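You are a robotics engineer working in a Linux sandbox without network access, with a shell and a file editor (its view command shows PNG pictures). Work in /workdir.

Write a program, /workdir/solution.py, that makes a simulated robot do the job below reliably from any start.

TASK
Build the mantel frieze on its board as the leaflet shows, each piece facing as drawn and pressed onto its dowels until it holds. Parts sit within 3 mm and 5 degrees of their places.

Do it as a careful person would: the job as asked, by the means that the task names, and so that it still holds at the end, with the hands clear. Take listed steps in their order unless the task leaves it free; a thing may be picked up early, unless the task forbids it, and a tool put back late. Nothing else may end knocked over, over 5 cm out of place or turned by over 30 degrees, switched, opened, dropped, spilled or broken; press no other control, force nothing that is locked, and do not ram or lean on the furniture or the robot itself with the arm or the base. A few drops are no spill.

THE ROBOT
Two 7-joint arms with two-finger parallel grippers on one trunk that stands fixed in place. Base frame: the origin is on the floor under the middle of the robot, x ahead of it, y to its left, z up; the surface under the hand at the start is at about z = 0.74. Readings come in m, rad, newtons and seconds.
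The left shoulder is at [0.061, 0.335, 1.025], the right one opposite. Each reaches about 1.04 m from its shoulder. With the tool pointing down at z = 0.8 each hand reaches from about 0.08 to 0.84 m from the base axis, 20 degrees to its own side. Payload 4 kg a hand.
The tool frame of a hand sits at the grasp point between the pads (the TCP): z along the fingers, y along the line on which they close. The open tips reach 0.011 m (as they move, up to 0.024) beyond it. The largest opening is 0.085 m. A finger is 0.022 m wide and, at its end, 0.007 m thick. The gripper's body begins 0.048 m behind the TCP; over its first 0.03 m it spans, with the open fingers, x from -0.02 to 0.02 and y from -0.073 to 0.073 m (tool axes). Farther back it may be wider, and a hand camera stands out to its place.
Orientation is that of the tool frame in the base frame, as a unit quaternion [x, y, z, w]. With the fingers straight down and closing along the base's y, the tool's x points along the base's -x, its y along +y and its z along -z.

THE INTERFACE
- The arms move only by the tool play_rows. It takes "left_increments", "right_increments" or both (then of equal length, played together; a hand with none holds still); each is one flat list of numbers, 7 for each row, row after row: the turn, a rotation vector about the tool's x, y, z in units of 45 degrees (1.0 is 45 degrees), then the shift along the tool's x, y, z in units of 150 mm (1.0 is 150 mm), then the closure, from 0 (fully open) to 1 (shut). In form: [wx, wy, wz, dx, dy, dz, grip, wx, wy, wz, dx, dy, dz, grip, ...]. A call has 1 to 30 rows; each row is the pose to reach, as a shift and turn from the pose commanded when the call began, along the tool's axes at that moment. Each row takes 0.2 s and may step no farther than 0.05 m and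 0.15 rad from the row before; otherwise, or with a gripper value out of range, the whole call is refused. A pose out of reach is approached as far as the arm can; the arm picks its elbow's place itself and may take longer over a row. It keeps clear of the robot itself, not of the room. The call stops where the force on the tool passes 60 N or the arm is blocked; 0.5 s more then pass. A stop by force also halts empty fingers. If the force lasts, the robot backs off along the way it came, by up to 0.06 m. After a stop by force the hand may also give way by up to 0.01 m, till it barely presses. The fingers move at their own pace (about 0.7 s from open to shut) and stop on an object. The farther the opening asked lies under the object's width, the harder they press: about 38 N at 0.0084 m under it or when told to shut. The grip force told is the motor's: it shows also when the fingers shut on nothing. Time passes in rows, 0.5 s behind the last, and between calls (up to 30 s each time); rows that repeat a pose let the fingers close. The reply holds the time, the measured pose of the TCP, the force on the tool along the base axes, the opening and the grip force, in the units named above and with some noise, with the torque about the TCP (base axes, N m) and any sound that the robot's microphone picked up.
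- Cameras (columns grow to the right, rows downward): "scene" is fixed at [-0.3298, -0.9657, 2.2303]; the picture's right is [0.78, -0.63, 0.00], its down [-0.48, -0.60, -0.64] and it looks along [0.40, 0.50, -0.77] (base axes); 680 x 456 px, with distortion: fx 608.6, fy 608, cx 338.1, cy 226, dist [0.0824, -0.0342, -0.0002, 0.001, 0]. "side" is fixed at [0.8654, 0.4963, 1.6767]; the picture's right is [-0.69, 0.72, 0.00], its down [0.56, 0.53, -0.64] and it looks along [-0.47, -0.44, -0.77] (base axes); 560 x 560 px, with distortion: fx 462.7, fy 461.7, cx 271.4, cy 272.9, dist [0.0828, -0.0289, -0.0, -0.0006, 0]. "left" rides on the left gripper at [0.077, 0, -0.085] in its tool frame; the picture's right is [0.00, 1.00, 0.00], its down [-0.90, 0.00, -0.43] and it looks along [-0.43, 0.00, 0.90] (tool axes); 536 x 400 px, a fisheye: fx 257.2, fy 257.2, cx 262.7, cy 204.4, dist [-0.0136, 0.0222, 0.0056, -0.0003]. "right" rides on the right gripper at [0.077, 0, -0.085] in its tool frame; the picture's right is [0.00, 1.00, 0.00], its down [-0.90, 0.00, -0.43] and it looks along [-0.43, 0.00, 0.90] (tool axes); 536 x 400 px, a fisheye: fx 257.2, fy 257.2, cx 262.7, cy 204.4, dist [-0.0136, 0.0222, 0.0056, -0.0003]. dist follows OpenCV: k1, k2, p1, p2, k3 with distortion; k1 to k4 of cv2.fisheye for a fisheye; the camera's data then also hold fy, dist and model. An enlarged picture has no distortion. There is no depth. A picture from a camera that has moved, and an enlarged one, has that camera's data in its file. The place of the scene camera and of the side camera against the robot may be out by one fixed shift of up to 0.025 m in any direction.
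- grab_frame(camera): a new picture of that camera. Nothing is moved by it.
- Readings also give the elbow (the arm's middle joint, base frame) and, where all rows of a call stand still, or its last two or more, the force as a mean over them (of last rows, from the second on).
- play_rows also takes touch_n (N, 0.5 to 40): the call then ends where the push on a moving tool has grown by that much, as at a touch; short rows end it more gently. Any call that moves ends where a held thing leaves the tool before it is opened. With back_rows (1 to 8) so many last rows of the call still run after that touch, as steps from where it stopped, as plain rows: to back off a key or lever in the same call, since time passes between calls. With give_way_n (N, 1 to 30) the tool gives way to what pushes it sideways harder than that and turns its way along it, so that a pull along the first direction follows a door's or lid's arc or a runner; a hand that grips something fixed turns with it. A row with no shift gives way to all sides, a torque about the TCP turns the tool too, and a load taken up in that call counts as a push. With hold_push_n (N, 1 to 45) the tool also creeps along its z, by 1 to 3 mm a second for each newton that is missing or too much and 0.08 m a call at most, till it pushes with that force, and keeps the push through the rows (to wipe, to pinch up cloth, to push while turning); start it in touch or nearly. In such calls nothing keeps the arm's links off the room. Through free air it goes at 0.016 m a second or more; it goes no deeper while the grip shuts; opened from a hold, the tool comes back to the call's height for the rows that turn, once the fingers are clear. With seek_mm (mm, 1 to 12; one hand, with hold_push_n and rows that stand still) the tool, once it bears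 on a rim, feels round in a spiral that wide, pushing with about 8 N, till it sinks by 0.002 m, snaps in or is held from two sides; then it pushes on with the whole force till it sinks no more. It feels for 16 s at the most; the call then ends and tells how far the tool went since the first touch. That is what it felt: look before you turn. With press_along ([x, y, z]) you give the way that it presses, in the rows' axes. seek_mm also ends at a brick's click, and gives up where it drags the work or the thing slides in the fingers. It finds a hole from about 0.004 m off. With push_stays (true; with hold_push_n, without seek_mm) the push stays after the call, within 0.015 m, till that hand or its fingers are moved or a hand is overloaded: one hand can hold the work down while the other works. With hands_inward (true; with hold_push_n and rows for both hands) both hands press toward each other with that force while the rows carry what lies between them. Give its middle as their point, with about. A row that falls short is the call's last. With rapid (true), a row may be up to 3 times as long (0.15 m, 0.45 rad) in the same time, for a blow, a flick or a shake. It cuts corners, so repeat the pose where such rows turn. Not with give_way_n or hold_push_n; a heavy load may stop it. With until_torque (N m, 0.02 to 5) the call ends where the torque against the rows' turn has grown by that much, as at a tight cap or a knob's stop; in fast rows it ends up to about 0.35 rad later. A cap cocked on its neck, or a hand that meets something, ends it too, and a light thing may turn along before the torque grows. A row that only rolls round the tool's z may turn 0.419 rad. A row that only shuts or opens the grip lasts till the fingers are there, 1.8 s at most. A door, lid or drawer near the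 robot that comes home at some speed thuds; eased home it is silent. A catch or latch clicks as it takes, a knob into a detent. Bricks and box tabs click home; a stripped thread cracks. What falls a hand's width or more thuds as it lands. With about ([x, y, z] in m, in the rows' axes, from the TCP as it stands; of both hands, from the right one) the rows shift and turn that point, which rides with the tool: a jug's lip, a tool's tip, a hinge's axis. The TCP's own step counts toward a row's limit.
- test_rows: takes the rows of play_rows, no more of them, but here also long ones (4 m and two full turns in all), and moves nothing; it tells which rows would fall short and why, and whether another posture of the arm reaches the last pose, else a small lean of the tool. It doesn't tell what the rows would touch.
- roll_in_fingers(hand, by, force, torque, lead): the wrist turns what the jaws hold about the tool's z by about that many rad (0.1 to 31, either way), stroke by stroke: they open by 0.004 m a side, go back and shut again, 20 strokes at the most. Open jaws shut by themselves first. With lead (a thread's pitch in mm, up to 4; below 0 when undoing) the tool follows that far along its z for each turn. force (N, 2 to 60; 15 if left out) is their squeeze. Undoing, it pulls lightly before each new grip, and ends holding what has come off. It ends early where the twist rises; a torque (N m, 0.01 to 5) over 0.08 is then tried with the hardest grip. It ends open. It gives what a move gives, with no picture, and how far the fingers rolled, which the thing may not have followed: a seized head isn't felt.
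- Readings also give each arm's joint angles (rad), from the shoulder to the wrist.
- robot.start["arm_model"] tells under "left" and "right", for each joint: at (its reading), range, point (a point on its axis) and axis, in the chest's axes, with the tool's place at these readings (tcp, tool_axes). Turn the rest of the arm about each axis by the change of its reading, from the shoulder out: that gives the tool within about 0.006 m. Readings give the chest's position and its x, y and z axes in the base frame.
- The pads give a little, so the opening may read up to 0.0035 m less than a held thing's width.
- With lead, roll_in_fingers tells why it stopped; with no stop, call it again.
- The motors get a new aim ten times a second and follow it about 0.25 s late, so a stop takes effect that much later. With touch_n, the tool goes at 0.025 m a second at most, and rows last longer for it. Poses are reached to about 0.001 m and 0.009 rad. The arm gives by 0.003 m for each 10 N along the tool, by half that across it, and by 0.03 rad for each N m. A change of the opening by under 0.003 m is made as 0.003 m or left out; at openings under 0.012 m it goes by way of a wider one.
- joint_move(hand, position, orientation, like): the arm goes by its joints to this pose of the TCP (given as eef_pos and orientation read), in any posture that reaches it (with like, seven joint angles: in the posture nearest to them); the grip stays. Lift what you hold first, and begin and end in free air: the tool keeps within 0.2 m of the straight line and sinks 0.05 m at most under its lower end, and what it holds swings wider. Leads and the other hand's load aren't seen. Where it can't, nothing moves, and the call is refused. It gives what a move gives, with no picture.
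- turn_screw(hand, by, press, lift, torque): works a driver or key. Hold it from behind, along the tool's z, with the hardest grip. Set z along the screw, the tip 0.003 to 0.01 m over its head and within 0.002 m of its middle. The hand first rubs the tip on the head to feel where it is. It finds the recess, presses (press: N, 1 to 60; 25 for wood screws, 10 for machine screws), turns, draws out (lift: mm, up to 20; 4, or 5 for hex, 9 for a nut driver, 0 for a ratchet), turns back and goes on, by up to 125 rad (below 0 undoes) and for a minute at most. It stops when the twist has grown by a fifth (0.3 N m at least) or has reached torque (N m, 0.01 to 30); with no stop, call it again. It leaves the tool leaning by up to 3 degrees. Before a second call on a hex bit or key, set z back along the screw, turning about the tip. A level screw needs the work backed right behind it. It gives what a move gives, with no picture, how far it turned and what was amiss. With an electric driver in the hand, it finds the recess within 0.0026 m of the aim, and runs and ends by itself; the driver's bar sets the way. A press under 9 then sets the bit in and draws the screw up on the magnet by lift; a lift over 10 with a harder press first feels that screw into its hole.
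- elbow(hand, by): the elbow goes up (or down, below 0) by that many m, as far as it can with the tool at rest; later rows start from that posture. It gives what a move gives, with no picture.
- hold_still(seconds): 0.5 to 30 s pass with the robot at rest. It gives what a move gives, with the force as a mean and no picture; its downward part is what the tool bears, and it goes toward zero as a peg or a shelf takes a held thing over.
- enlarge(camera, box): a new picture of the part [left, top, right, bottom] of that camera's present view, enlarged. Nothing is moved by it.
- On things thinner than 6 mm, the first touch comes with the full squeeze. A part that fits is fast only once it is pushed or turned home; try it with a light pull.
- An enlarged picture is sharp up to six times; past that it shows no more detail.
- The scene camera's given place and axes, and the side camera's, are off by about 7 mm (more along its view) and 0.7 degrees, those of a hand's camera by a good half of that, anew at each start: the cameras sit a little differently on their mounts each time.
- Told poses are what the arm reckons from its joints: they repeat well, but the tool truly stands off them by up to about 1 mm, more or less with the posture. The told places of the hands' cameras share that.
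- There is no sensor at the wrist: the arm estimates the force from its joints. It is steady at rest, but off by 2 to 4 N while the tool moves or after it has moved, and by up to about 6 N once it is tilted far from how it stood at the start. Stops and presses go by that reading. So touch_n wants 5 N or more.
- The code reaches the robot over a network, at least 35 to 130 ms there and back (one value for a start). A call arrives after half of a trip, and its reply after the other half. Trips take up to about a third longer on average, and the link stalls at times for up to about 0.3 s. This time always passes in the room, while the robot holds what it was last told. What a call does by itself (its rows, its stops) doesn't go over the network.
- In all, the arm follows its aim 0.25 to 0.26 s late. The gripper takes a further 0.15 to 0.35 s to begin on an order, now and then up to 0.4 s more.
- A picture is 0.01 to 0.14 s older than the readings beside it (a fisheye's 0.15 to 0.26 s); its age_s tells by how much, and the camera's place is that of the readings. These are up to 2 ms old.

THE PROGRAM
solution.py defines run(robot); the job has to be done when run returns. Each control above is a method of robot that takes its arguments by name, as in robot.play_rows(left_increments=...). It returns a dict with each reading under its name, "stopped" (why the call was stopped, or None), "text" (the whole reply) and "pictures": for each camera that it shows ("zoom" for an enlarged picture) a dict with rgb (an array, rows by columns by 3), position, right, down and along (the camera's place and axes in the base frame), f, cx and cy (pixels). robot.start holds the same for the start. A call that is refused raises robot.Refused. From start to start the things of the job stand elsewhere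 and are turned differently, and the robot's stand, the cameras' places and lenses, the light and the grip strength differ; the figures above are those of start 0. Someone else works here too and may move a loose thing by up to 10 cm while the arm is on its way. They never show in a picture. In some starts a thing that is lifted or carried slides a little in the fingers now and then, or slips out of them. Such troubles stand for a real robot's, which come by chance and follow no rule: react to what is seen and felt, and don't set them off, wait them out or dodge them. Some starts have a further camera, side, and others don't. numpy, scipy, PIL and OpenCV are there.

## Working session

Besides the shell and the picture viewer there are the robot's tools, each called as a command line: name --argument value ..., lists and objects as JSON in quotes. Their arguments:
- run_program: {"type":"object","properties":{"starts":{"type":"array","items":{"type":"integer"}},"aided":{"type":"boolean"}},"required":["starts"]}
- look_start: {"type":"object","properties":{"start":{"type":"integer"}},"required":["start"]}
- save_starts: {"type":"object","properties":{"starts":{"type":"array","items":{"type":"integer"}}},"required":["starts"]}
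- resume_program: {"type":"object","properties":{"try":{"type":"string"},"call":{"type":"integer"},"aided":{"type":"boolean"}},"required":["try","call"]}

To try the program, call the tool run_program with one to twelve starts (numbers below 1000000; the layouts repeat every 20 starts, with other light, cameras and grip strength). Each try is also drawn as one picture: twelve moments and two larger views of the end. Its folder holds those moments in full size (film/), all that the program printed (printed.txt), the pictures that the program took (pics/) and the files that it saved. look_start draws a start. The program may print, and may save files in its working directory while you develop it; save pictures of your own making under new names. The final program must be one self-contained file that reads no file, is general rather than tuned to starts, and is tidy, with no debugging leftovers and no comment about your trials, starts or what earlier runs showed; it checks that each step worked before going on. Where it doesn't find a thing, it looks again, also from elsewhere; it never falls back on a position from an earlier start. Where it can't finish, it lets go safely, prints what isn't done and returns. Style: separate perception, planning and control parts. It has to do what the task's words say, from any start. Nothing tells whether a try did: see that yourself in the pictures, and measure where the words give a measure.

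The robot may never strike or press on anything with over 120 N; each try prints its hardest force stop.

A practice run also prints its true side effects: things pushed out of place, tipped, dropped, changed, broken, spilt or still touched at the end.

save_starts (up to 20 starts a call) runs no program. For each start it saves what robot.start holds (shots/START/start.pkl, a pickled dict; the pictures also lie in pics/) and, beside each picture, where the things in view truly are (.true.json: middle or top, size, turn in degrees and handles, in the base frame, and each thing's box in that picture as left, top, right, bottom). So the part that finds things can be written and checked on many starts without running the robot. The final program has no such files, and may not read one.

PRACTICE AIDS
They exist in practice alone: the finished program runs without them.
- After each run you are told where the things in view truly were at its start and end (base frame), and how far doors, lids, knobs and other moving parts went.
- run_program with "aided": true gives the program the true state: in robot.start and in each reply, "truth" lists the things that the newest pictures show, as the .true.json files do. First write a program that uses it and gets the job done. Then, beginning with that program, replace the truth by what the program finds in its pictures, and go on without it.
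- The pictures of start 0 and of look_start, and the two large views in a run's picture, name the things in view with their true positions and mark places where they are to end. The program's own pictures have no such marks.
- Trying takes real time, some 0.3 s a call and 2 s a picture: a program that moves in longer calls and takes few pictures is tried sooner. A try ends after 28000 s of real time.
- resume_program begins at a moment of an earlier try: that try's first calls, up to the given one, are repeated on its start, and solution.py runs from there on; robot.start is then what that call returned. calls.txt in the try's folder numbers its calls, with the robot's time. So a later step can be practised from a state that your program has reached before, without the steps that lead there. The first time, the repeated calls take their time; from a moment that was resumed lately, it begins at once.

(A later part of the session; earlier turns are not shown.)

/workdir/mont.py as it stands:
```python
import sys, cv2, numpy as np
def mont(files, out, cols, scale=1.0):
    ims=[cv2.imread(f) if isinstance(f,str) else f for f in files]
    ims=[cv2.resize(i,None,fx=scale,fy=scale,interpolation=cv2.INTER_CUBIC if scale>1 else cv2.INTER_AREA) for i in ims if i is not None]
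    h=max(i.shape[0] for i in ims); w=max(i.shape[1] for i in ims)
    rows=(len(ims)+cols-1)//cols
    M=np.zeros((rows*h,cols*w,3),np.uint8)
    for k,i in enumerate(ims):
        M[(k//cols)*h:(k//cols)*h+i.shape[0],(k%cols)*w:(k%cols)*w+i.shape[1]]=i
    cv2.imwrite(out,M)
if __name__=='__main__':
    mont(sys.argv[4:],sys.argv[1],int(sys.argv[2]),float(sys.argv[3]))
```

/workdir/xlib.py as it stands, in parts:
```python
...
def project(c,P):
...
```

View /workdir/v/a.png

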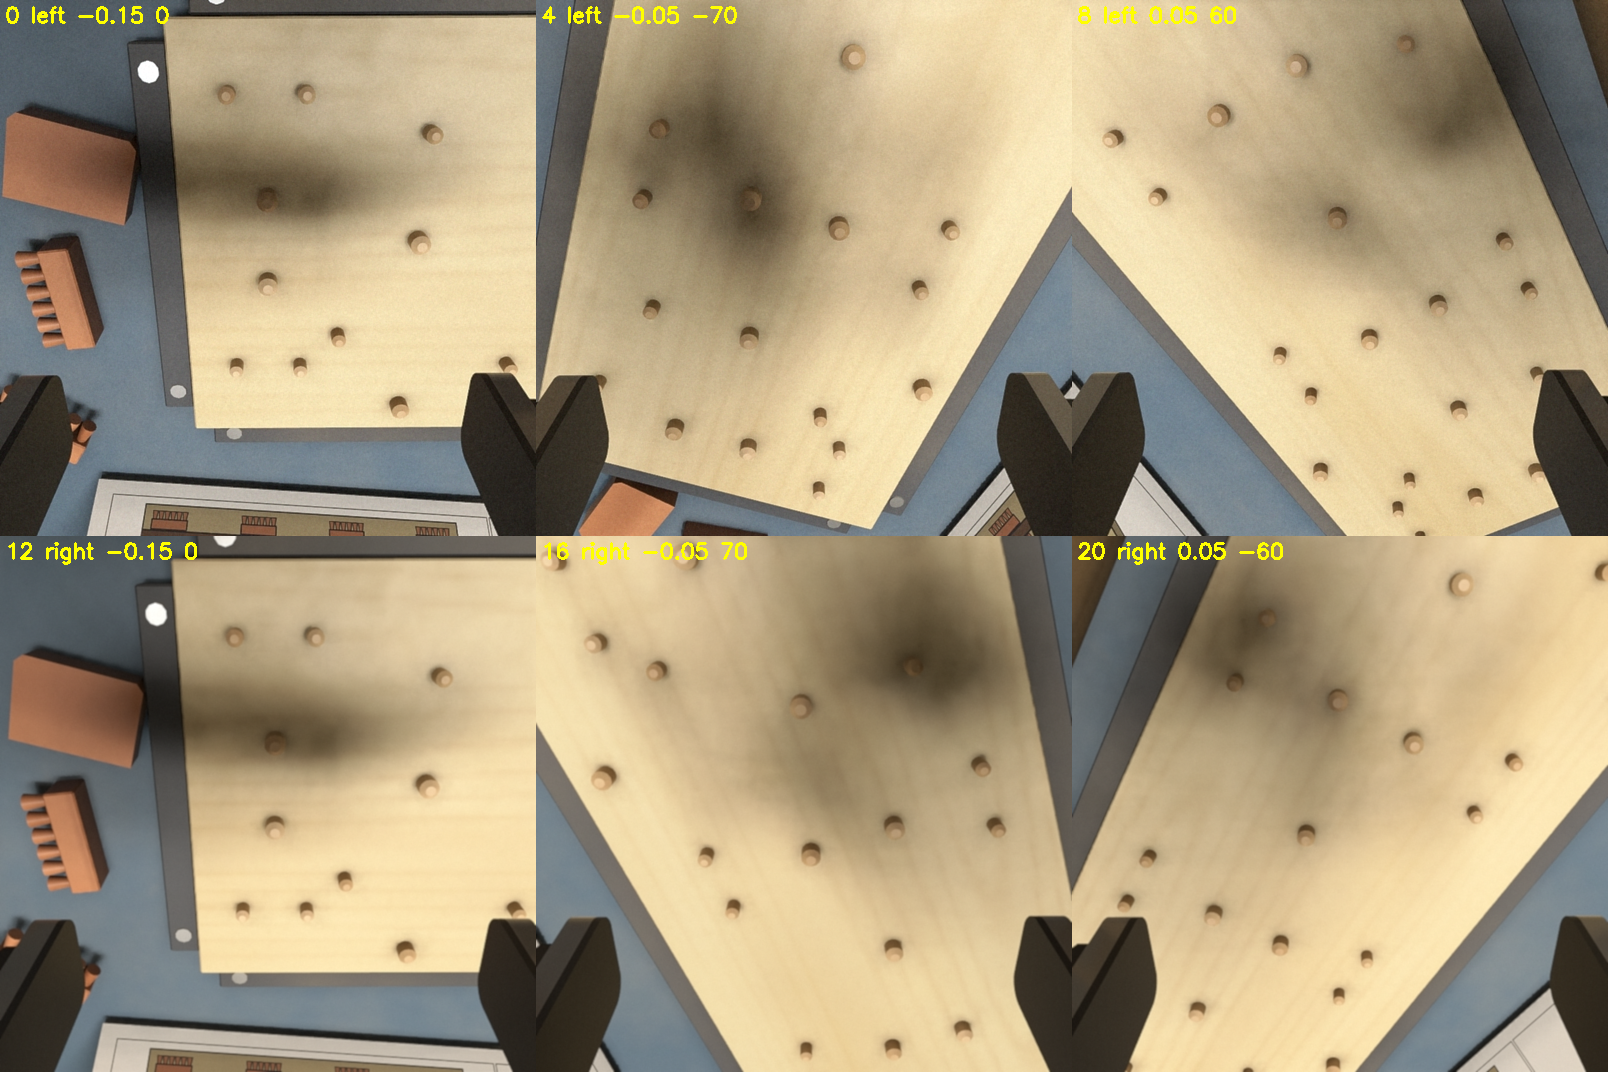

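```bash
mkdir -p /workdir/src; cd /workdir; cat > src/10_geometry.py <<'E'
# ======================================================================================
# Geometry: poses are 4 x 4 matrices, lengths are in metres
# ======================================================================================

MM = 0.001
DEG = np.pi / 180
EX, EY, EZ = np.eye(3)


def pose(rotation=np.eye(3), position=(0, 0, 0)):
    out = np.eye(4)
    out[:3, :3], out[:3, 3] = rotation, position
    return out


def shift(x=0.0, y=0.0, z=0.0):
    return pose(position=(x, y, z))


def turn(axis, angle):
    return pose(cv2.Rodrigues(np.asarray(axis, float) * angle)[0])


def inverse(a):
    return pose(a[:3, :3].T, -a[:3, :3].T @ a[:3, 3])


def apply(a, points):
    return np.asarray(points) @ a[:3, :3].T + a[:3, 3]


def unit(v):
    return v / (np.linalg.norm(v, axis=-1, keepdims=True) + 1e-12)


def rotation_vector(a):
    return Rotation.from_matrix(a[:3, :3]).as_rotvec()


def from_twist(twist):
    """Pose from a shift (first three) and a rotation vector (last three)."""
    return pose(cv2.Rodrigues(np.asarray(twist[3:], float))[0], twist[:3])


def to_twist(a):
    return np.r_[a[:3, 3], rotation_vector(a)]


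def heading(a):
    """Turn of a frame's x axis about the vertical."""
    return np.arctan2(a[1, 0], a[0, 0])


def wrap(angle):
    return (angle + np.pi) % (2 * np.pi) - np.pi


def lean(a):
    """Angle between a frame's z axis and the vertical, whichever way the axis points."""
    return np.arccos(min(1.0, abs(a[2, 2])))


class Convex:
    """Convex solid given by its corner points."""

    def __init__(self, corners):
        self.corners = np.asarray(corners, float)
        planes = ConvexHull(self.corners).equations
        self.planes = planes[np.unique(planes.round(5) + 0.0, axis=0, return_index=True)[1]]

    def distance(self, points):
        """Lower bound of the distance to the solid, negative inside."""
        return (points @ self.planes[:, :3].T + self.planes[:, 3]).max(-1)

    def hides(self, eye, points, margin=0.0):
        """Which points cannot be seen from the eye; the solid is grown by the margin."""
        at_eye = self.planes[:, :3] @ eye + self.planes[:, 3] - margin
        rate = (points - eye) @ self.planes[:, :3].T
        rate[np.abs(rate) < 1e-12] = 1e-12
        crossing = -at_eye / rate
        enter = np.where(rate < 0, crossing, 0.0).max(1)
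        leave = np.where(rate > 0, crossing, 1.0).min(1)
        return enter < leave


def box_corners(low, high):
    return np.array(list(itertools.product(*zip(low, high))), float)


class Shape:
    """Rigid body made of convex solids, with points sampled along the edges a camera can see."""

    SPACING = 1.2 * MM
    CREASE = 24 * DEG

    def __init__(self):
        self.solids = []
        self.edges = np.zeros((0, 13))      # point, direction, two face normals, is a crease

    def add_edge(self, a, b, normal1, normal2, crease=None, spacing=SPACING):
        count = max(1, int(round(np.linalg.norm(b - a) / spacing)))
        along = (np.arange(count)[:, None] + 0.5) / count
        if crease is None:
            crease = normal1 @ normal2 < np.cos(self.CREASE)
        rest = np.tile(np.r_[unit(b - a), normal1, normal2, crease], (count, 1))
        self.edges = np.vstack([self.edges, np.c_[a + along * (b - a), rest]])

    def add_loft(self, rings, caps=(True, True), solid=True, spacing=SPACING):
        """Surface through rings of points that run anticlockwise about the first-to-last axis."""
        rings = np.asarray(rings, float)
        following = np.roll(rings, -1, 1)
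        faces = unit(np.cross(following[:-1] - rings[1:], following[1:] - rings[:-1]))
        axis = unit(np.cross(rings[0], following[0]).sum(0))
        levels, count = rings.shape[:2]
        for k, i in itertools.product(range(levels), range(count)):
            if k < levels - 1:
                self.add_edge(rings[k, i], rings[k + 1, i], faces[k, i - 1], faces[k, i], None, spacing)
            if (k > 0 or caps[0]) and (k < levels - 1 or caps[1]):
                below = faces[k - 1, i] if k > 0 else -axis
                above = faces[k, i] if k < levels - 1 else axis
                self.add_edge(rings[k, i], following[k, i], below, above, None, spacing)
        if solid:
            self.solids.append(Convex(rings.reshape(-1, 3)))

    @property
    def corners(self):
        return np.vstack([solid.corners for solid in self.solids])

    def visible_edges(self, eye):
        """Edge points and directions seen from the eye (all in the shape's own frame)."""
        points = self.edges[:, :3]
        sight = eye - points
        front1 = (sight * self.edges[:, 6:9]).sum(1) > 0
        front2 = (sight * self.edges[:, 9:12]).sum(1) > 0
        edges = self.edges[(front1 != front2) | (front1 & (self.edges[:, 12] > 0))]
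        for solid in self.solids:
            edges = edges[~solid.hides(eye, edges[:, :3], -0.1 * MM)]
        return edges[:, :3], edges[:, 3:6]


def circle(radius, count=24):
    angles = np.arange(count) * 2 * np.pi / count
    return radius * np.c_[np.cos(angles), np.sin(angles)]


def ring(outline, axis, level):
    """A plane outline (mm) as points in space, at the given level (mm) along axis 0, 1 or 2."""
    points = np.c_[np.full(len(outline), level), np.asarray(outline, float)]
    return np.roll(points, axis, 1) * MM


E
cat > src/00_head.py <<'E'
import itertools

import cv2
import numpy as np
from scipy.optimize import least_squares
from scipy.spatial import ConvexHull
from scipy.spatial.transform import Rotation


E
python3 - <<'E'
import pickle,cv2,numpy as np
from xlib import *
S=pickle.load(open('runs/005_start1/shots.pkl','rb'))
res=0.0003
xs=np.arange(0.73,0.49,-res); ys=np.arange(0.32,-0.18,-res)
Y,Xx=np.meshgrid(ys,xs); P=np.c_[Xx.ravel(),Y.ravel(),np.full(Xx.size,0.758)]
out=np.zeros(Xx.shape+(3,),np.uint8); best=np.full(Xx.shape,1e9)
for i in (0,3,6,9):
    c=S[i]; p=project(c,P).astype(np.float32).reshape(Xx.shape+(2,))
    im=cv2.remap(c['rgb'],p[...,0],p[...,1],cv2.INTER_LINEAR)
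    sc=np.abs(Y-c['position'][1])
    m=sc<best; out[m]=im[m]; best[m]=sc[m]
cv2.imwrite('v/a.png',out[...,::-1])
for z in S[:21:2]:
    p,q=z['pose']; R=Rot.from_quat(q)
    print(z['hand'],R.inv().apply(z['position']-p), R.inv().apply(z['along']),R.inv().apply(z['right']),z['f'],z['cx'],z['cy'],z['box'])
E
```

```text
left [ 0.0766 -0.0002 -0.0845] [-0.4303  0.0009  0.9026] [-0.0001  1.     -0.0011] 546.7 269.7 269.1 [152, 94, 372, 314]
left [ 0.0769 -0.0001 -0.0844] [-0.4317 -0.0003  0.9019] [-0.0012  1.0001 -0.0003] 546.2 269.9 271.7 [152, 93, 372, 313]
left [ 0.0769 -0.     -0.0844] [-0.431   0.0021  0.9023] [ 0.0002  1.     -0.0022] 546.7 269.7 269.1 [152, 94, 372, 314]
left [ 0.0766 -0.     -0.0844] [-0.4303  0.0011  0.9026] [-0.0005  1.     -0.0015] 546.7 269.7 269.1 [152, 94, 372, 314]
left [ 0.0767 -0.0001 -0.0843] [-0.4305 -0.0012  0.9026] [-0.0015  0.9999  0.0005] 546.7 269.9 266.1 [152, 95, 372, 315]
left [ 0.0771  0.0001 -0.0845] [-0.4302 -0.0002  0.9027] [-0.0011  0.9999 -0.0004] 546.2 269.9 271.7 [152, 93, 372, 313]
right [ 0.0777 -0.0014 -0.0841] [-0.4314  0.0001  0.9022] [-0.0004  1.     -0.0004] 546.2 269.9 271.7 [152, 93, 372, 313]
right [ 0.0761 -0.0012 -0.084 ] [-0.4315  0.0001  0.9021] [0.0009 1.     0.0003] 546.7 269.7 269.1 [152, 94, 372, 314]
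right [ 0.0783 -0.0001 -0.0843] [-0.4315 -0.001   0.9021] [0.0003 1.     0.0012] 546.7 269.7 269.1 [152, 94, 372, 314]
right [ 0.0776 -0.0018 -0.0841] [-0.432   0.0011  0.9019] [-0.0003  1.     -0.0014] 547.0 267.0 268.9 [153, 94, 373, 314]
right [ 0.0761 -0.0015 -0.084 ] [-0.4309  0.0008  0.9023] [ 0.0003  1.     -0.0009] 546.7 269.7 269.1 [152, 94, 372, 314]
```

View /workdir/v/a.png

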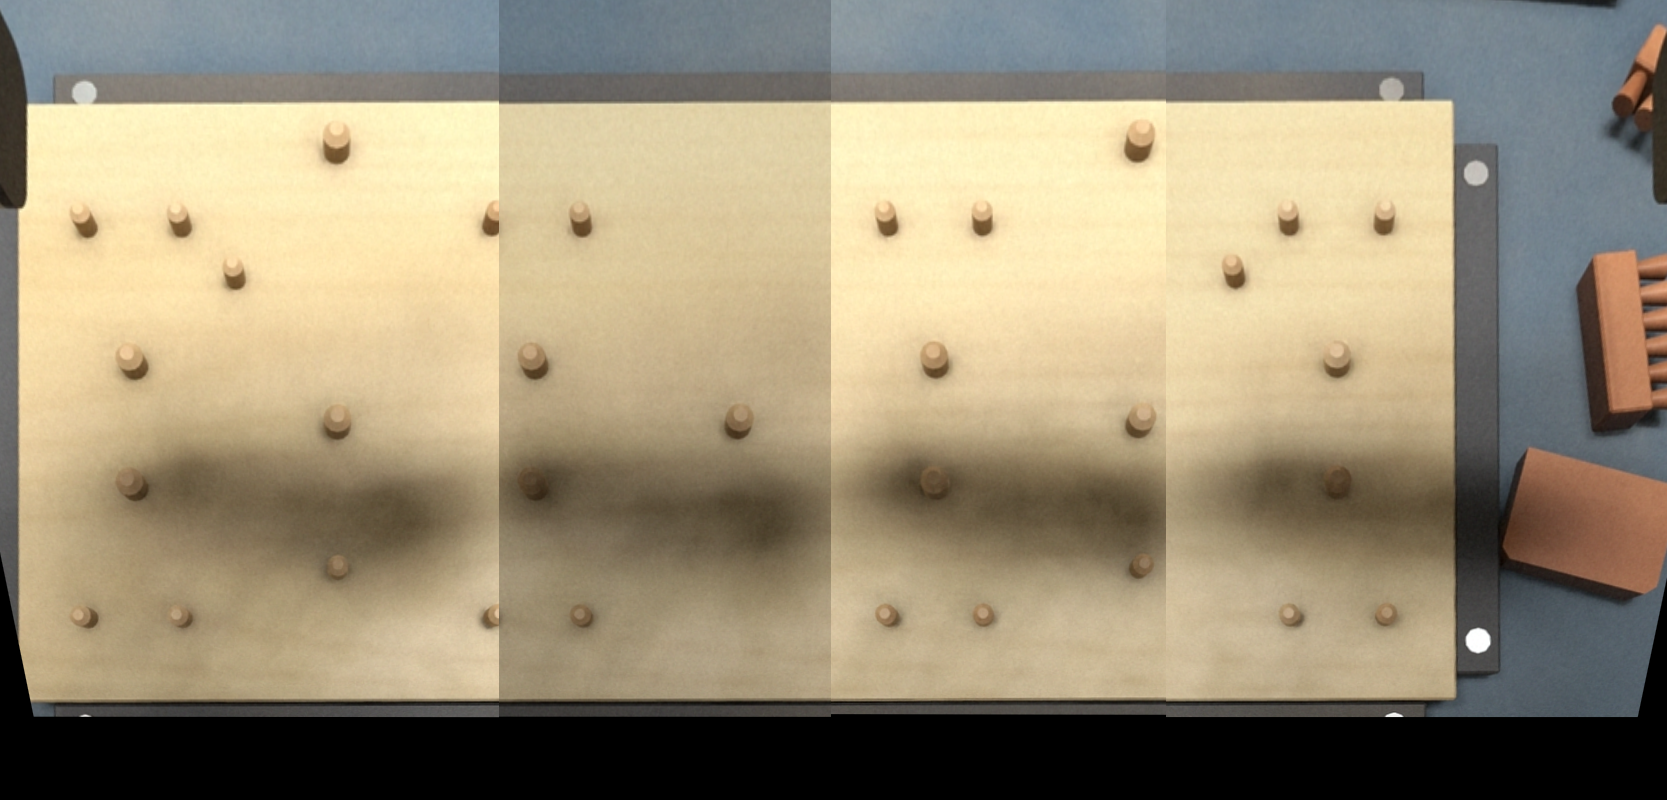

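```bash
cd /workdir; cat > src/30_fit.py <<'E'
# ======================================================================================
# Perception, part 1: pictures, and fitting a shape's edges to them
# ======================================================================================

def told_camera_pose(picture):
    axes = np.column_stack([picture["right"], picture["down"], picture["along"]])
    return pose(Rotation.from_matrix(axes).as_matrix(), picture["position"])


class View:
    """An enlarged (pinhole) picture, with the camera's pose and the solids that may block it."""

    def __init__(self, picture, camera=None, blockers=()):
        self.rgb = picture["rgb"]
        self.f = float(picture["f"])
        self.centre = np.array([picture["cx"], picture["cy"]], float)
        self.size = np.array(self.rgb.shape[1::-1])
        self.camera = told_camera_pose(picture) if camera is None else camera
        self.blockers = list(blockers)      # (pose, Convex, margin)
        self.smooth = cv2.GaussianBlur(self.rgb.astype(np.float32), (0, 0), 0.8)

    @property
    def eye(self):
        return self.camera[:3, 3]

    def project(self, points):
        local = apply(inverse(self.camera), points)
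        return self.f * local[..., :2] / np.maximum(local[..., 2:], 1e-4) + self.centre

    def on_level(self, pixels, height):
        """Where the pixels' rays meet the horizontal plane at that height."""
        flat = (np.asarray(pixels, float) - self.centre) / self.f
        rays = np.concatenate([flat, np.ones_like(flat[..., :1])], -1) @ self.camera[:3, :3].T
        return self.eye + rays * (height - self.eye[2]) / np.minimum(rays[..., 2:], -1e-3)

    def shows(self, points, border=3, blockers=()):
        pixels = self.project(points)
        seen = ((pixels > border) & (pixels < self.size - 1 - border)).all(1)
        for place, solid, margin in itertools.chain(self.blockers, blockers):
            back = inverse(place)
            seen[seen] = ~solid.hides(apply(back, self.eye), apply(back, points[seen]), margin)
        return seen

    def sample(self, pixels, image=None):
        pixels = pixels.astype(np.float32)
        return cv2.remap(self.smooth if image is None else image, pixels[..., 0], pixels[..., 1],
                         cv2.INTER_LINEAR, borderMode=cv2.BORDER_REPLICATE)


class EdgeMatches:
    """For each visible edge point of a shape, the nearest clear edge in one picture."""

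    def __init__(self, view, shape, place, reach, blockers=(), limit=700):
        self.view = view
        points, directions = shape.visible_edges(apply(inverse(place), view.eye))
        seen = np.flatnonzero(view.shows(apply(place, points), reach + 3, blockers))
        if len(seen) > limit:
            seen = seen[np.linspace(0, len(seen) - 1, limit).astype(int)]
        self.points = points[seen]
        pixels = view.project(apply(place, self.points))
        along = view.project(apply(place, self.points + directions[seen] * 0.1 * MM)) - pixels
        along = unit(along)
        self.normals = np.c_[-along[:, 1], along[:, 0]]
        self.offsets, self.weights = np.zeros((2, len(seen)))
        if len(seen):
            self._search(pixels, along, reach)
        self.targets = (pixels * self.normals).sum(1) + self.offsets

    def _search(self, pixels, along, reach):
        steps = np.arange(-reach - 2, reach + 3.0)
        lines = pixels[:, None] + steps[:, None] * self.normals[:, None]
        profile = sum(self.view.sample(lines + k * along[:, None]) for k in (-2, 0, 2)) / 3
        slope = np.linalg.norm(profile[:, 2:] - profile[:, :-2], axis=2)
        contrast = slope / (np.linalg.norm(profile[:, 1:-1], axis=2) + 60)
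        before, here, after = slope[:, :-2], slope[:, 1:-1], slope[:, 2:]
        strength = np.minimum(contrast[:, 1:-1], 0.2) * ((here >= before) & (here > after))
        nearness = np.exp(-0.5 * (steps[2:-2] / (0.6 * reach)) ** 2)
        best = (np.sqrt(strength) * nearness * (strength > 0.02)).argmax(1)
        at = np.arange(len(best)), best
        bend = np.minimum(before[at] - 2 * here[at] + after[at], -1e-6)
        self.offsets = steps[2:-2][best] + np.clip(0.5 * (before[at] - after[at]) / bend, -0.5, 0.5)
        self.weights = np.clip((strength[at] - 0.02) / 0.06, 0, 1)

    def linearise(self, place):
        """Pixel errors, and their derivatives by a twist in the shape's own frame."""
        relative = inverse(self.view.camera) @ place
        local = apply(relative, self.points)
        flat = local[:, :2] / local[:, 2:]
        errors = ((self.view.f * flat + self.view.centre) * self.normals).sum(1) - self.targets
        slope = np.c_[self.normals, -(self.normals * flat).sum(1)] * self.view.f / local[:, 2:]
        slope = slope @ relative[:3, :3]
        return errors, np.c_[slope, np.cross(self.points, slope)]


class Fit:
    """Pose of a shape fitted to pictures, from a first guess.

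    The spread gives the standard deviations of the guess, as a twist in the frame 'about'."""

    PIXEL_NOISE = 1.5

    def __init__(self, views, shape, guess, spread, about=None, reaches=(14, 8, 5, 3, 3),
                 blockers=(), limit=700):
        self.pose = guess.copy()
        frame = np.eye(4) if about is None else inverse(about) @ guess
        lever = np.cross(frame[:3, 3], frame[:3, :3].T).T
        adjoint = np.block([[frame[:3, :3], lever], [np.zeros((3, 3)), frame[:3, :3]]])
        scaled = adjoint / np.asarray(spread, float)[:, None]
        prior = scaled.T @ scaled
        for reach in reaches:
            self.matches = [EdgeMatches(view, shape, self.pose, reach, blockers, limit)
                            for view in views]
            weights = np.concatenate([m.weights for m in self.matches])
            for scale in (0.6 * reach, 0.35 * reach, 0.25 * reach):
                errors, slopes = map(np.concatenate,
                                     zip(*[m.linearise(self.pose) for m in self.matches]))
                trust = weights / (1 + (errors / scale) ** 2) ** 2 / self.PIXEL_NOISE ** 2
                self.information = slopes.T @ (slopes * trust[:, None])
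                pull = slopes.T @ (trust * errors) + prior @ to_twist(inverse(guess) @ self.pose)
                self.pose = self.pose @ from_twist(-np.linalg.solve(self.information + prior, pull))
        self.covariance = np.linalg.inv(self.information + prior)
        self.count = len(errors)
        self.support = float((weights * np.exp(-0.5 * errors ** 2)).sum() / max(self.count, 1))


E
cat > dev.py <<'E'
import glob,pickle,sys,time
def load(upto='99'):
    return ''.join(open(f).read() for f in sorted(glob.glob('/workdir/src/*.py')) if f.split('/')[-1][:2]<=upto)
exec(compile(load(),'built','exec'))
np.set_printoptions(precision=4,suppress=True,linewidth=170)
from mont import mont
def draw(view,items,scale=1,text=''):
    im=cv2.resize(view.rgb[...,::-1],None,fx=scale,fy=scale,interpolation=cv2.INTER_CUBIC)
    for k,(shape,place) in enumerate(items):
        p,_=shape.visible_edges(apply(inverse(place),view.eye)); p=apply(place,p); p=p[view.shows(p)]
        for q in (view.project(p)+0.5)*scale-0.5:
            cv2.circle(im,(int(q[0]*16),int(q[1]*16)),10,[(0,255,0),(255,0,255),(0,255,255)][k%3],-1,cv2.LINE_AA,4)
    cv2.putText(im,text,(5,18),0,0.55,(0,0,255),2)
    return im
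E
cat > ba.py <<'E'
from dev import *
S=pickle.load(open('runs/005_start1/shots.pkl','rb'))
names='L W H h8 c8 t8 h6 c6 t6 r8 r6 uC vC uT dT uM vM uG dG uR vR uB vB uD dD v1 v2'.split()
p0=dict(L=215,W=90,H=18,h8=9,c8=2,t8=2,h6=9,c6=1.5,t6=1.5,r8=4,r6=3,uC=75,vC=120,uT=52,dT=14,uM=36.5,vM=150,uG=-7.5,dG=18,uR=-7.5,vR=120,uB=-50,vB=120,uD=-65,dD=14,v1=60,v2=180)
def board(p):
    s=Shape()
    out=[(-p['W'],-p['L']),(p['W'],-p['L']),(p['W'],p['L']),(-p['W'],p['L'])]
    r=ring(out,2,0)
    for i in range(4):
        a,b=r[i],r[(i+1)%4]; n=unit(np.cross(b-a,EZ)); s.add_edge(a,b,EZ,n,None,(0.43 if i%2 else 0.18)/ (100 if i%2 else 42))
    D=[]
    for g in (-1,1):
        D+=[(p['uC'],g*p['vC'],8),(p['uM'],g*p['vM'],6),(p['uR'],g*p['vR'],8),(p['uB'],g*p['vB'],6)]
        for v in (p['v1'],p['v2']):
            for k in (-1,1):
                D+=[(p['uT'],g*v+k*p['dT'],6),(p['uD'],g*v+k*p['dD'],6),(p['uG']+k*p['dG'],g*v,8)]
    D+=[(p['uR'],0,8)]
    for u,v,d in D:
        r,h,c,t=p[f'r{d}'],p[f'h{d}'],p[f'c{d}'],p[f't{d}']
        n=len(s.edges)
        s.add_loft([ring(circle(r,20)+(u,v),2,0),ring(circle(r,20)+(u,v),2,h-c),ring(circle(t,20)+(u,v),2,h)],spacing=2.2*MM)
    return s
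if __name__=='__main__':
    B=pose(np.eye(3),[0.610,0.099,0.758])
    s=board(p0); ims=[]; out=[]
    for i,z in enumerate(S):
        v=View(z)
        f=Fit([v],s,B,[.005,.005,.003,.01,.01,.02],reaches=(24,14,8,5,3,3),limit=1500)
        out.append(f.pose)
        print(i,z['tag'],f.count,round(f.support,2),to_twist(inverse(B)@f.pose)*[1e3,1e3,1e3,57.3,57.3,57.3])
        if i in (0,4): ims.append(draw(v,[(s,f.pose)],1.8))
    pickle.dump(out,open('v/ba0.pkl','wb'))
    mont(ims,'v/a.png',2)
E
time python3 ba.py
```

```text
0 left -0.15 0 722 0.66 [-1.9407  0.055   1.2094 -0.1292  0.4212  0.3009]
1 left -0.15 -70 702 0.66 [-2.4489  1.4782  1.007  -0.0173  0.2588  0.2916]
2 left -0.15 60 1058 0.63 [-0.2067  0.6991  0.4113  0.0732  0.0525  0.3482]
3 left -0.05 0 920 0.65 [-1.427   0.1172  1.5292 -0.1637  0.5187  0.1961]
4 left -0.05 -70 1069 0.59 [-1.5918  0.8996 -0.081  -0.2108  0.3547  0.0397]
5 left -0.05 60 1187 0.64 [-0.1602  0.2349  1.1337 -0.1546  0.1571  0.22  ]
6 left 0.05 0 889 0.61 [-0.6037  0.032   0.9784 -0.2754  0.5721  0.0598]
7 left 0.05 -70 954 0.61 [-1.623   0.7732 -0.0879 -0.2777  0.1961  0.0837]
8 left 0.05 60 1193 0.4 [ 0.6922  0.5782 -2.6325  0.9241 -1.2554  0.2483]
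9 left 0.15 0 1019 0.62 [-0.327   0.0143  1.1562 -0.0652  0.558   0.2062]
10 left 0.15 -70 1094 0.6 [-1.8529  1.3414  1.1325 -0.1943  0.3881  0.0732]
11 left 0.15 60 1009 0.6 [ 1.0863  0.6258 -0.3538  0.3108 -0.2018  0.3077]
12 right -0.15 0 722 0.45 [-1.7563  1.2363  2.8541  0.3291 -1.2436  0.5685]
13 right -0.15 70 996 0.32 [-3.7976 -1.4998 -0.1144 -0.5591 -0.8069  0.186 ]
14 right -0.15 -60 760 0.38 [-0.5351 -1.9619 -6.2158 -1.8369 -0.4207  0.9016]
15 right -0.05 0 991 0.36 [-0.4704  1.4064 -0.2191  0.7298 -3.0159  0.5245]
16 right -0.05 70 1120 0.38 [-3.2959  0.6782 -0.1527 -0.8048 -0.8708  0.2809]
17 right -0.05 -60 1077 0.36 [ 1.3608 -0.4429 -2.5309 -0.6417 -1.6634  0.2294]
18 right 0.05 0 908 0.33 [ 1.3766  1.3771 -1.8369  0.1223 -2.8843  0.2051]
19 right 0.05 70 1161 0.37 [-2.7352  0.7091  0.9798 -0.8976 -0.615   0.3102]
20 right 0.05 -60 1048 0.36 [ 1.8262 -0.0996 -0.6051 -0.262  -2.2881  0.2471]
real	0m3.099s
user	0m3.105s
sys	0m0.136s
```

View /workdir/v/a.png

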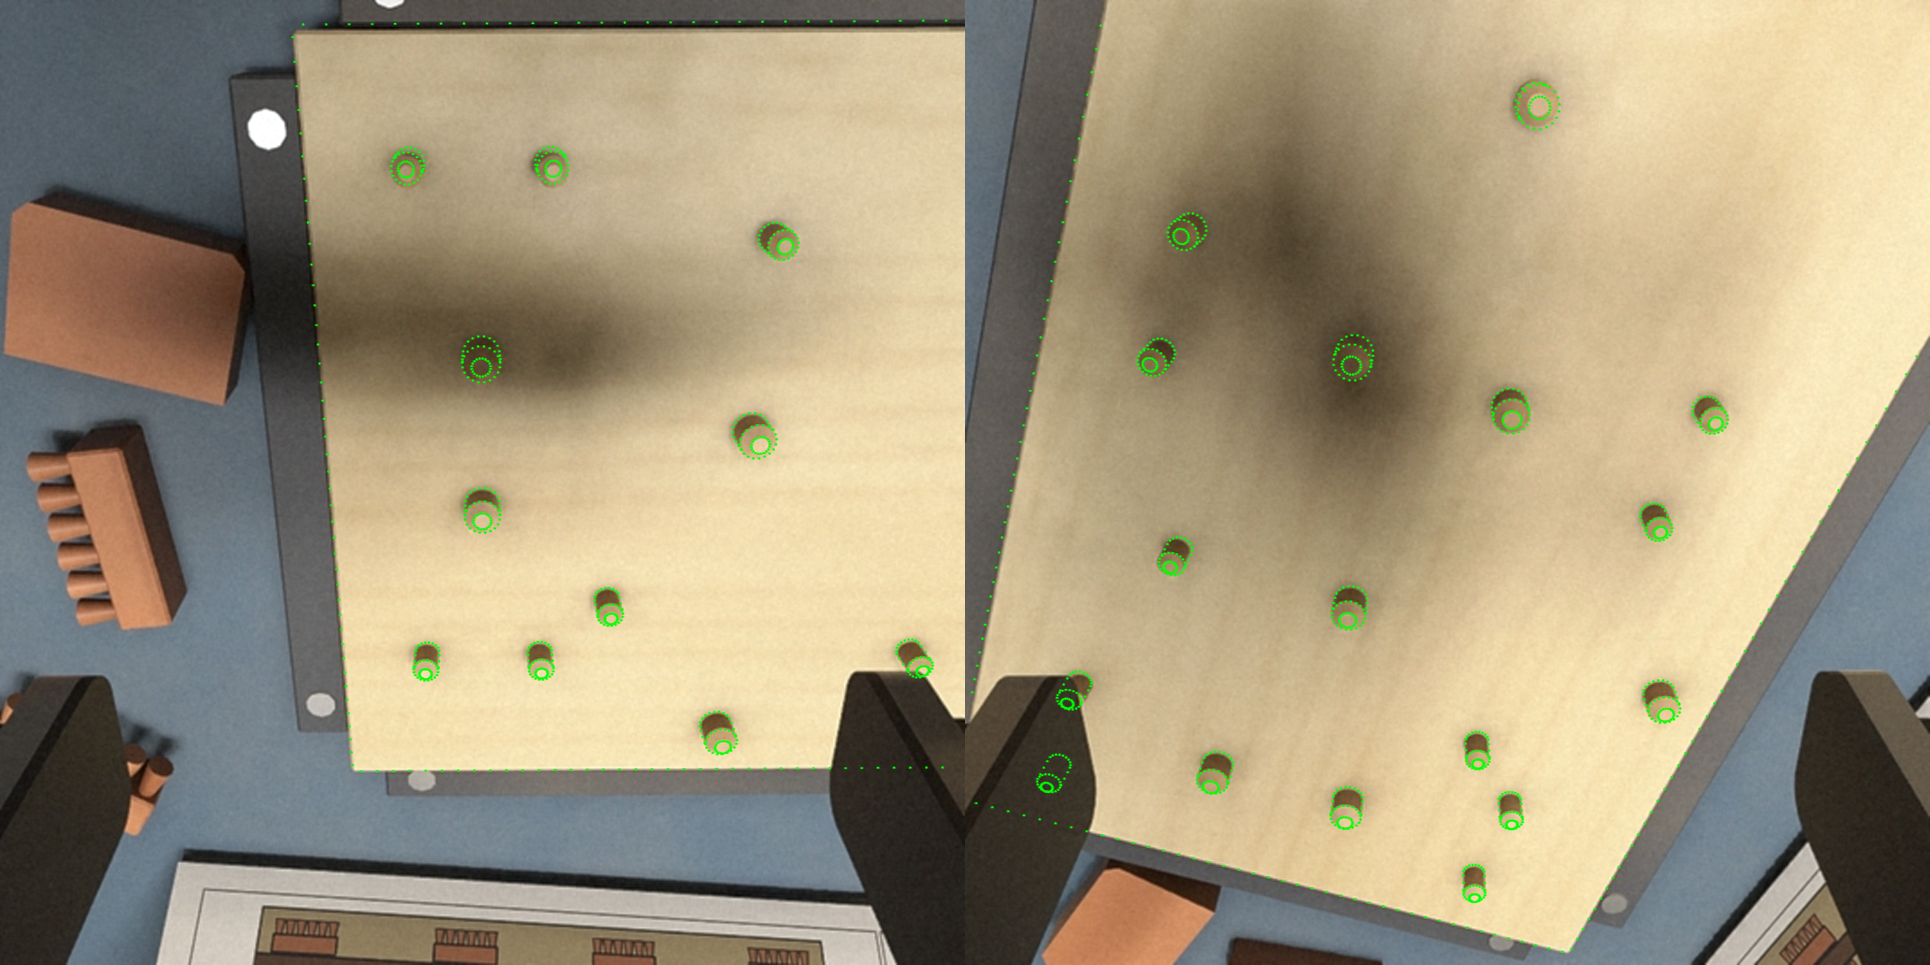

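```bash
cd /workdir; cat > ba.py <<'E'
from dev import *
S=pickle.load(open('runs/005_start1/shots.pkl','rb'))
def dowels(p):
    D=[]
    for g in (-1,1):
        D+=[(p['uC'],g*p['vC'],8),(p['uM'],g*p['vM'],6),(p['uR'],g*p['vR'],8),(p['uB'],g*p['vB'],6)]
        for v in (p['v1'],p['v2']):
            for k in (-1,1):
                D+=[(p['uT'],g*v+k*p['dT'],6),(p['uD'],g*v+k*p['dD'],6),(p['uG']+k*p['dG'],g*v,8)]
    D+=[(p['uR'],0,8)]
    return np.array(D,float)
def layers(q,par,r,h,c,t,soft):
    def disc(cen,rad): return np.linalg.norm(q-cen,axis=-1)-rad
    def at(z): 
        k=par[2]/(par[2]-z); return -par[:2]*(k-1),k
    s1,k1=at(h-c); s2,k2=at(h)
    body=np.min([disc(at(z)[0],r*at(z)[1]) for z in np.linspace(0,h-c,7)],0)
    cham=np.min([disc(s1+(s2-s1)*a,r*k1+(t*k2-r*k1)*a) for a in (0,.33,.66,1)],0)
    top=disc(s2,t*k2)
    m=[1/(1+np.exp(np.clip(d/soft,-30,30))) for d in (np.minimum(body,cham),cham,top)]
    ao=np.exp(-np.maximum(disc(np.zeros(2),r),0)/1.5)*(1-m[0])
    return m+[ao]
def patch(v,B,u,w,half=11,res=0.25):
    g=np.arange(-half,half+1e-6,res); q=np.stack(np.meshgrid(g,g),-1)
    P=apply(B,np.concatenate([(q+(u,w))*MM,np.zeros(q.shape[:2]+(1,))],-1))
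    px=v.project(P)
    if px.min()<0 or px.max()>535: return None
    im=v.sample(px,v.rgb.astype(np.float32).mean(2))
    par=apply(inverse(B),v.eye)/MM-(u,w,0)
    return q,im,par
def resid(q,im,par,d,dims,soft):
    L=layers(q-d,par,*dims,soft)
    A=np.stack([l.ravel() for l in L]+[np.ones(im.size),q[...,0].ravel(),q[...,1].ravel()],1)
    y=im.ravel()/np.median(im); co=np.linalg.lstsq(A,y,rcond=None)[0]
    return A@co-y,co
p0=dict(uC=75,vC=120,uT=52,dT=14,uM=36.5,vM=150,uG=-7.5,dG=18,uR=-7.5,vR=120,uB=-50,vB=120,uD=-65,dD=14,v1=60,v2=180)
if __name__=='__main__':
    Bs=pickle.load(open('v/ba0.pkl','rb'))
    D=dowels(p0); R=[]
    for i in (0,1,2,3,4,5,6,7,9,10):
        v=View(S[i])
        for k,(u,w,d) in enumerate(D):
            a=patch(v,Bs[i],u,w,15,0.33)
            if a is None or np.linalg.norm(a[2][:2])/a[2][2]<0.45 or a[1].min()<35: continue
            x0=[0,0,d/2,9,d/4,d/4,0.25]
            f=least_squares(lambda x:resid(*a,x[:2],x[2:6],x[6])[0],x0,diff_step=None,max_nfev=15)
            R.append(np.r_[k,u,d,f.x,np.sqrt(np.mean(f.fun**2)),resid(*a,f.x[:2],f.x[2:6],f.x[6])[1][:4]])
    R=np.array(R); R=R[R[:,10]<0.03]
    for u in np.unique(R[:,1]):
        r=R[R[:,1]==u]; print(u,len(r),np.median(r[:,2:],0))
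E
time python3 ba.py
```

```text
-65.0 4 [ 6.      0.3053 -0.2264  2.8588  8.2665  1.8178  1.4053  0.1793  0.0216 -0.6131  0.3455  0.1703 -0.2803]
-50.0 2 [ 6.     -0.5868 -0.1393  2.8655  8.2588  1.7457  1.4428  0.1863  0.0195 -0.6106  0.3406  0.1593 -0.2832]
-25.5 4 [ 8.     -0.144  -0.6217  3.775   8.3661  2.5275  2.0264  0.181   0.0237 -0.5942  0.3826  0.1556 -0.3141]
-7.5 8 [ 8.      0.0554  0.1449  3.8251  8.2996  2.4098  2.0208  0.1932  0.0213 -0.603   0.4023  0.167  -0.2413]
10.5 14 [ 8.      0.1101 -0.1117  3.8155  8.2347  2.5195  2.015   0.1896  0.0205 -0.6235  0.3754  0.1841 -0.2876]
36.5 1 [ 6.      0.0433 -0.6914  2.96    8.0185  1.6117  1.3931  0.1728  0.0292 -0.6086  0.3896  0.1375 -0.2116]
52.0 24 [ 6.      0.3156 -0.0283  2.8622  8.0995  1.8725  1.4952  0.1791  0.0162 -0.6228  0.407   0.1749 -0.2572]
75.0 7 [ 8.      0.1936 -0.0504  3.833   8.2896  2.5216  2.047   0.1916  0.0179 -0.6292  0.3942  0.1711 -0.2884]
real	0m47.063s
user	1m33.452s
sys	0m0.076s
```

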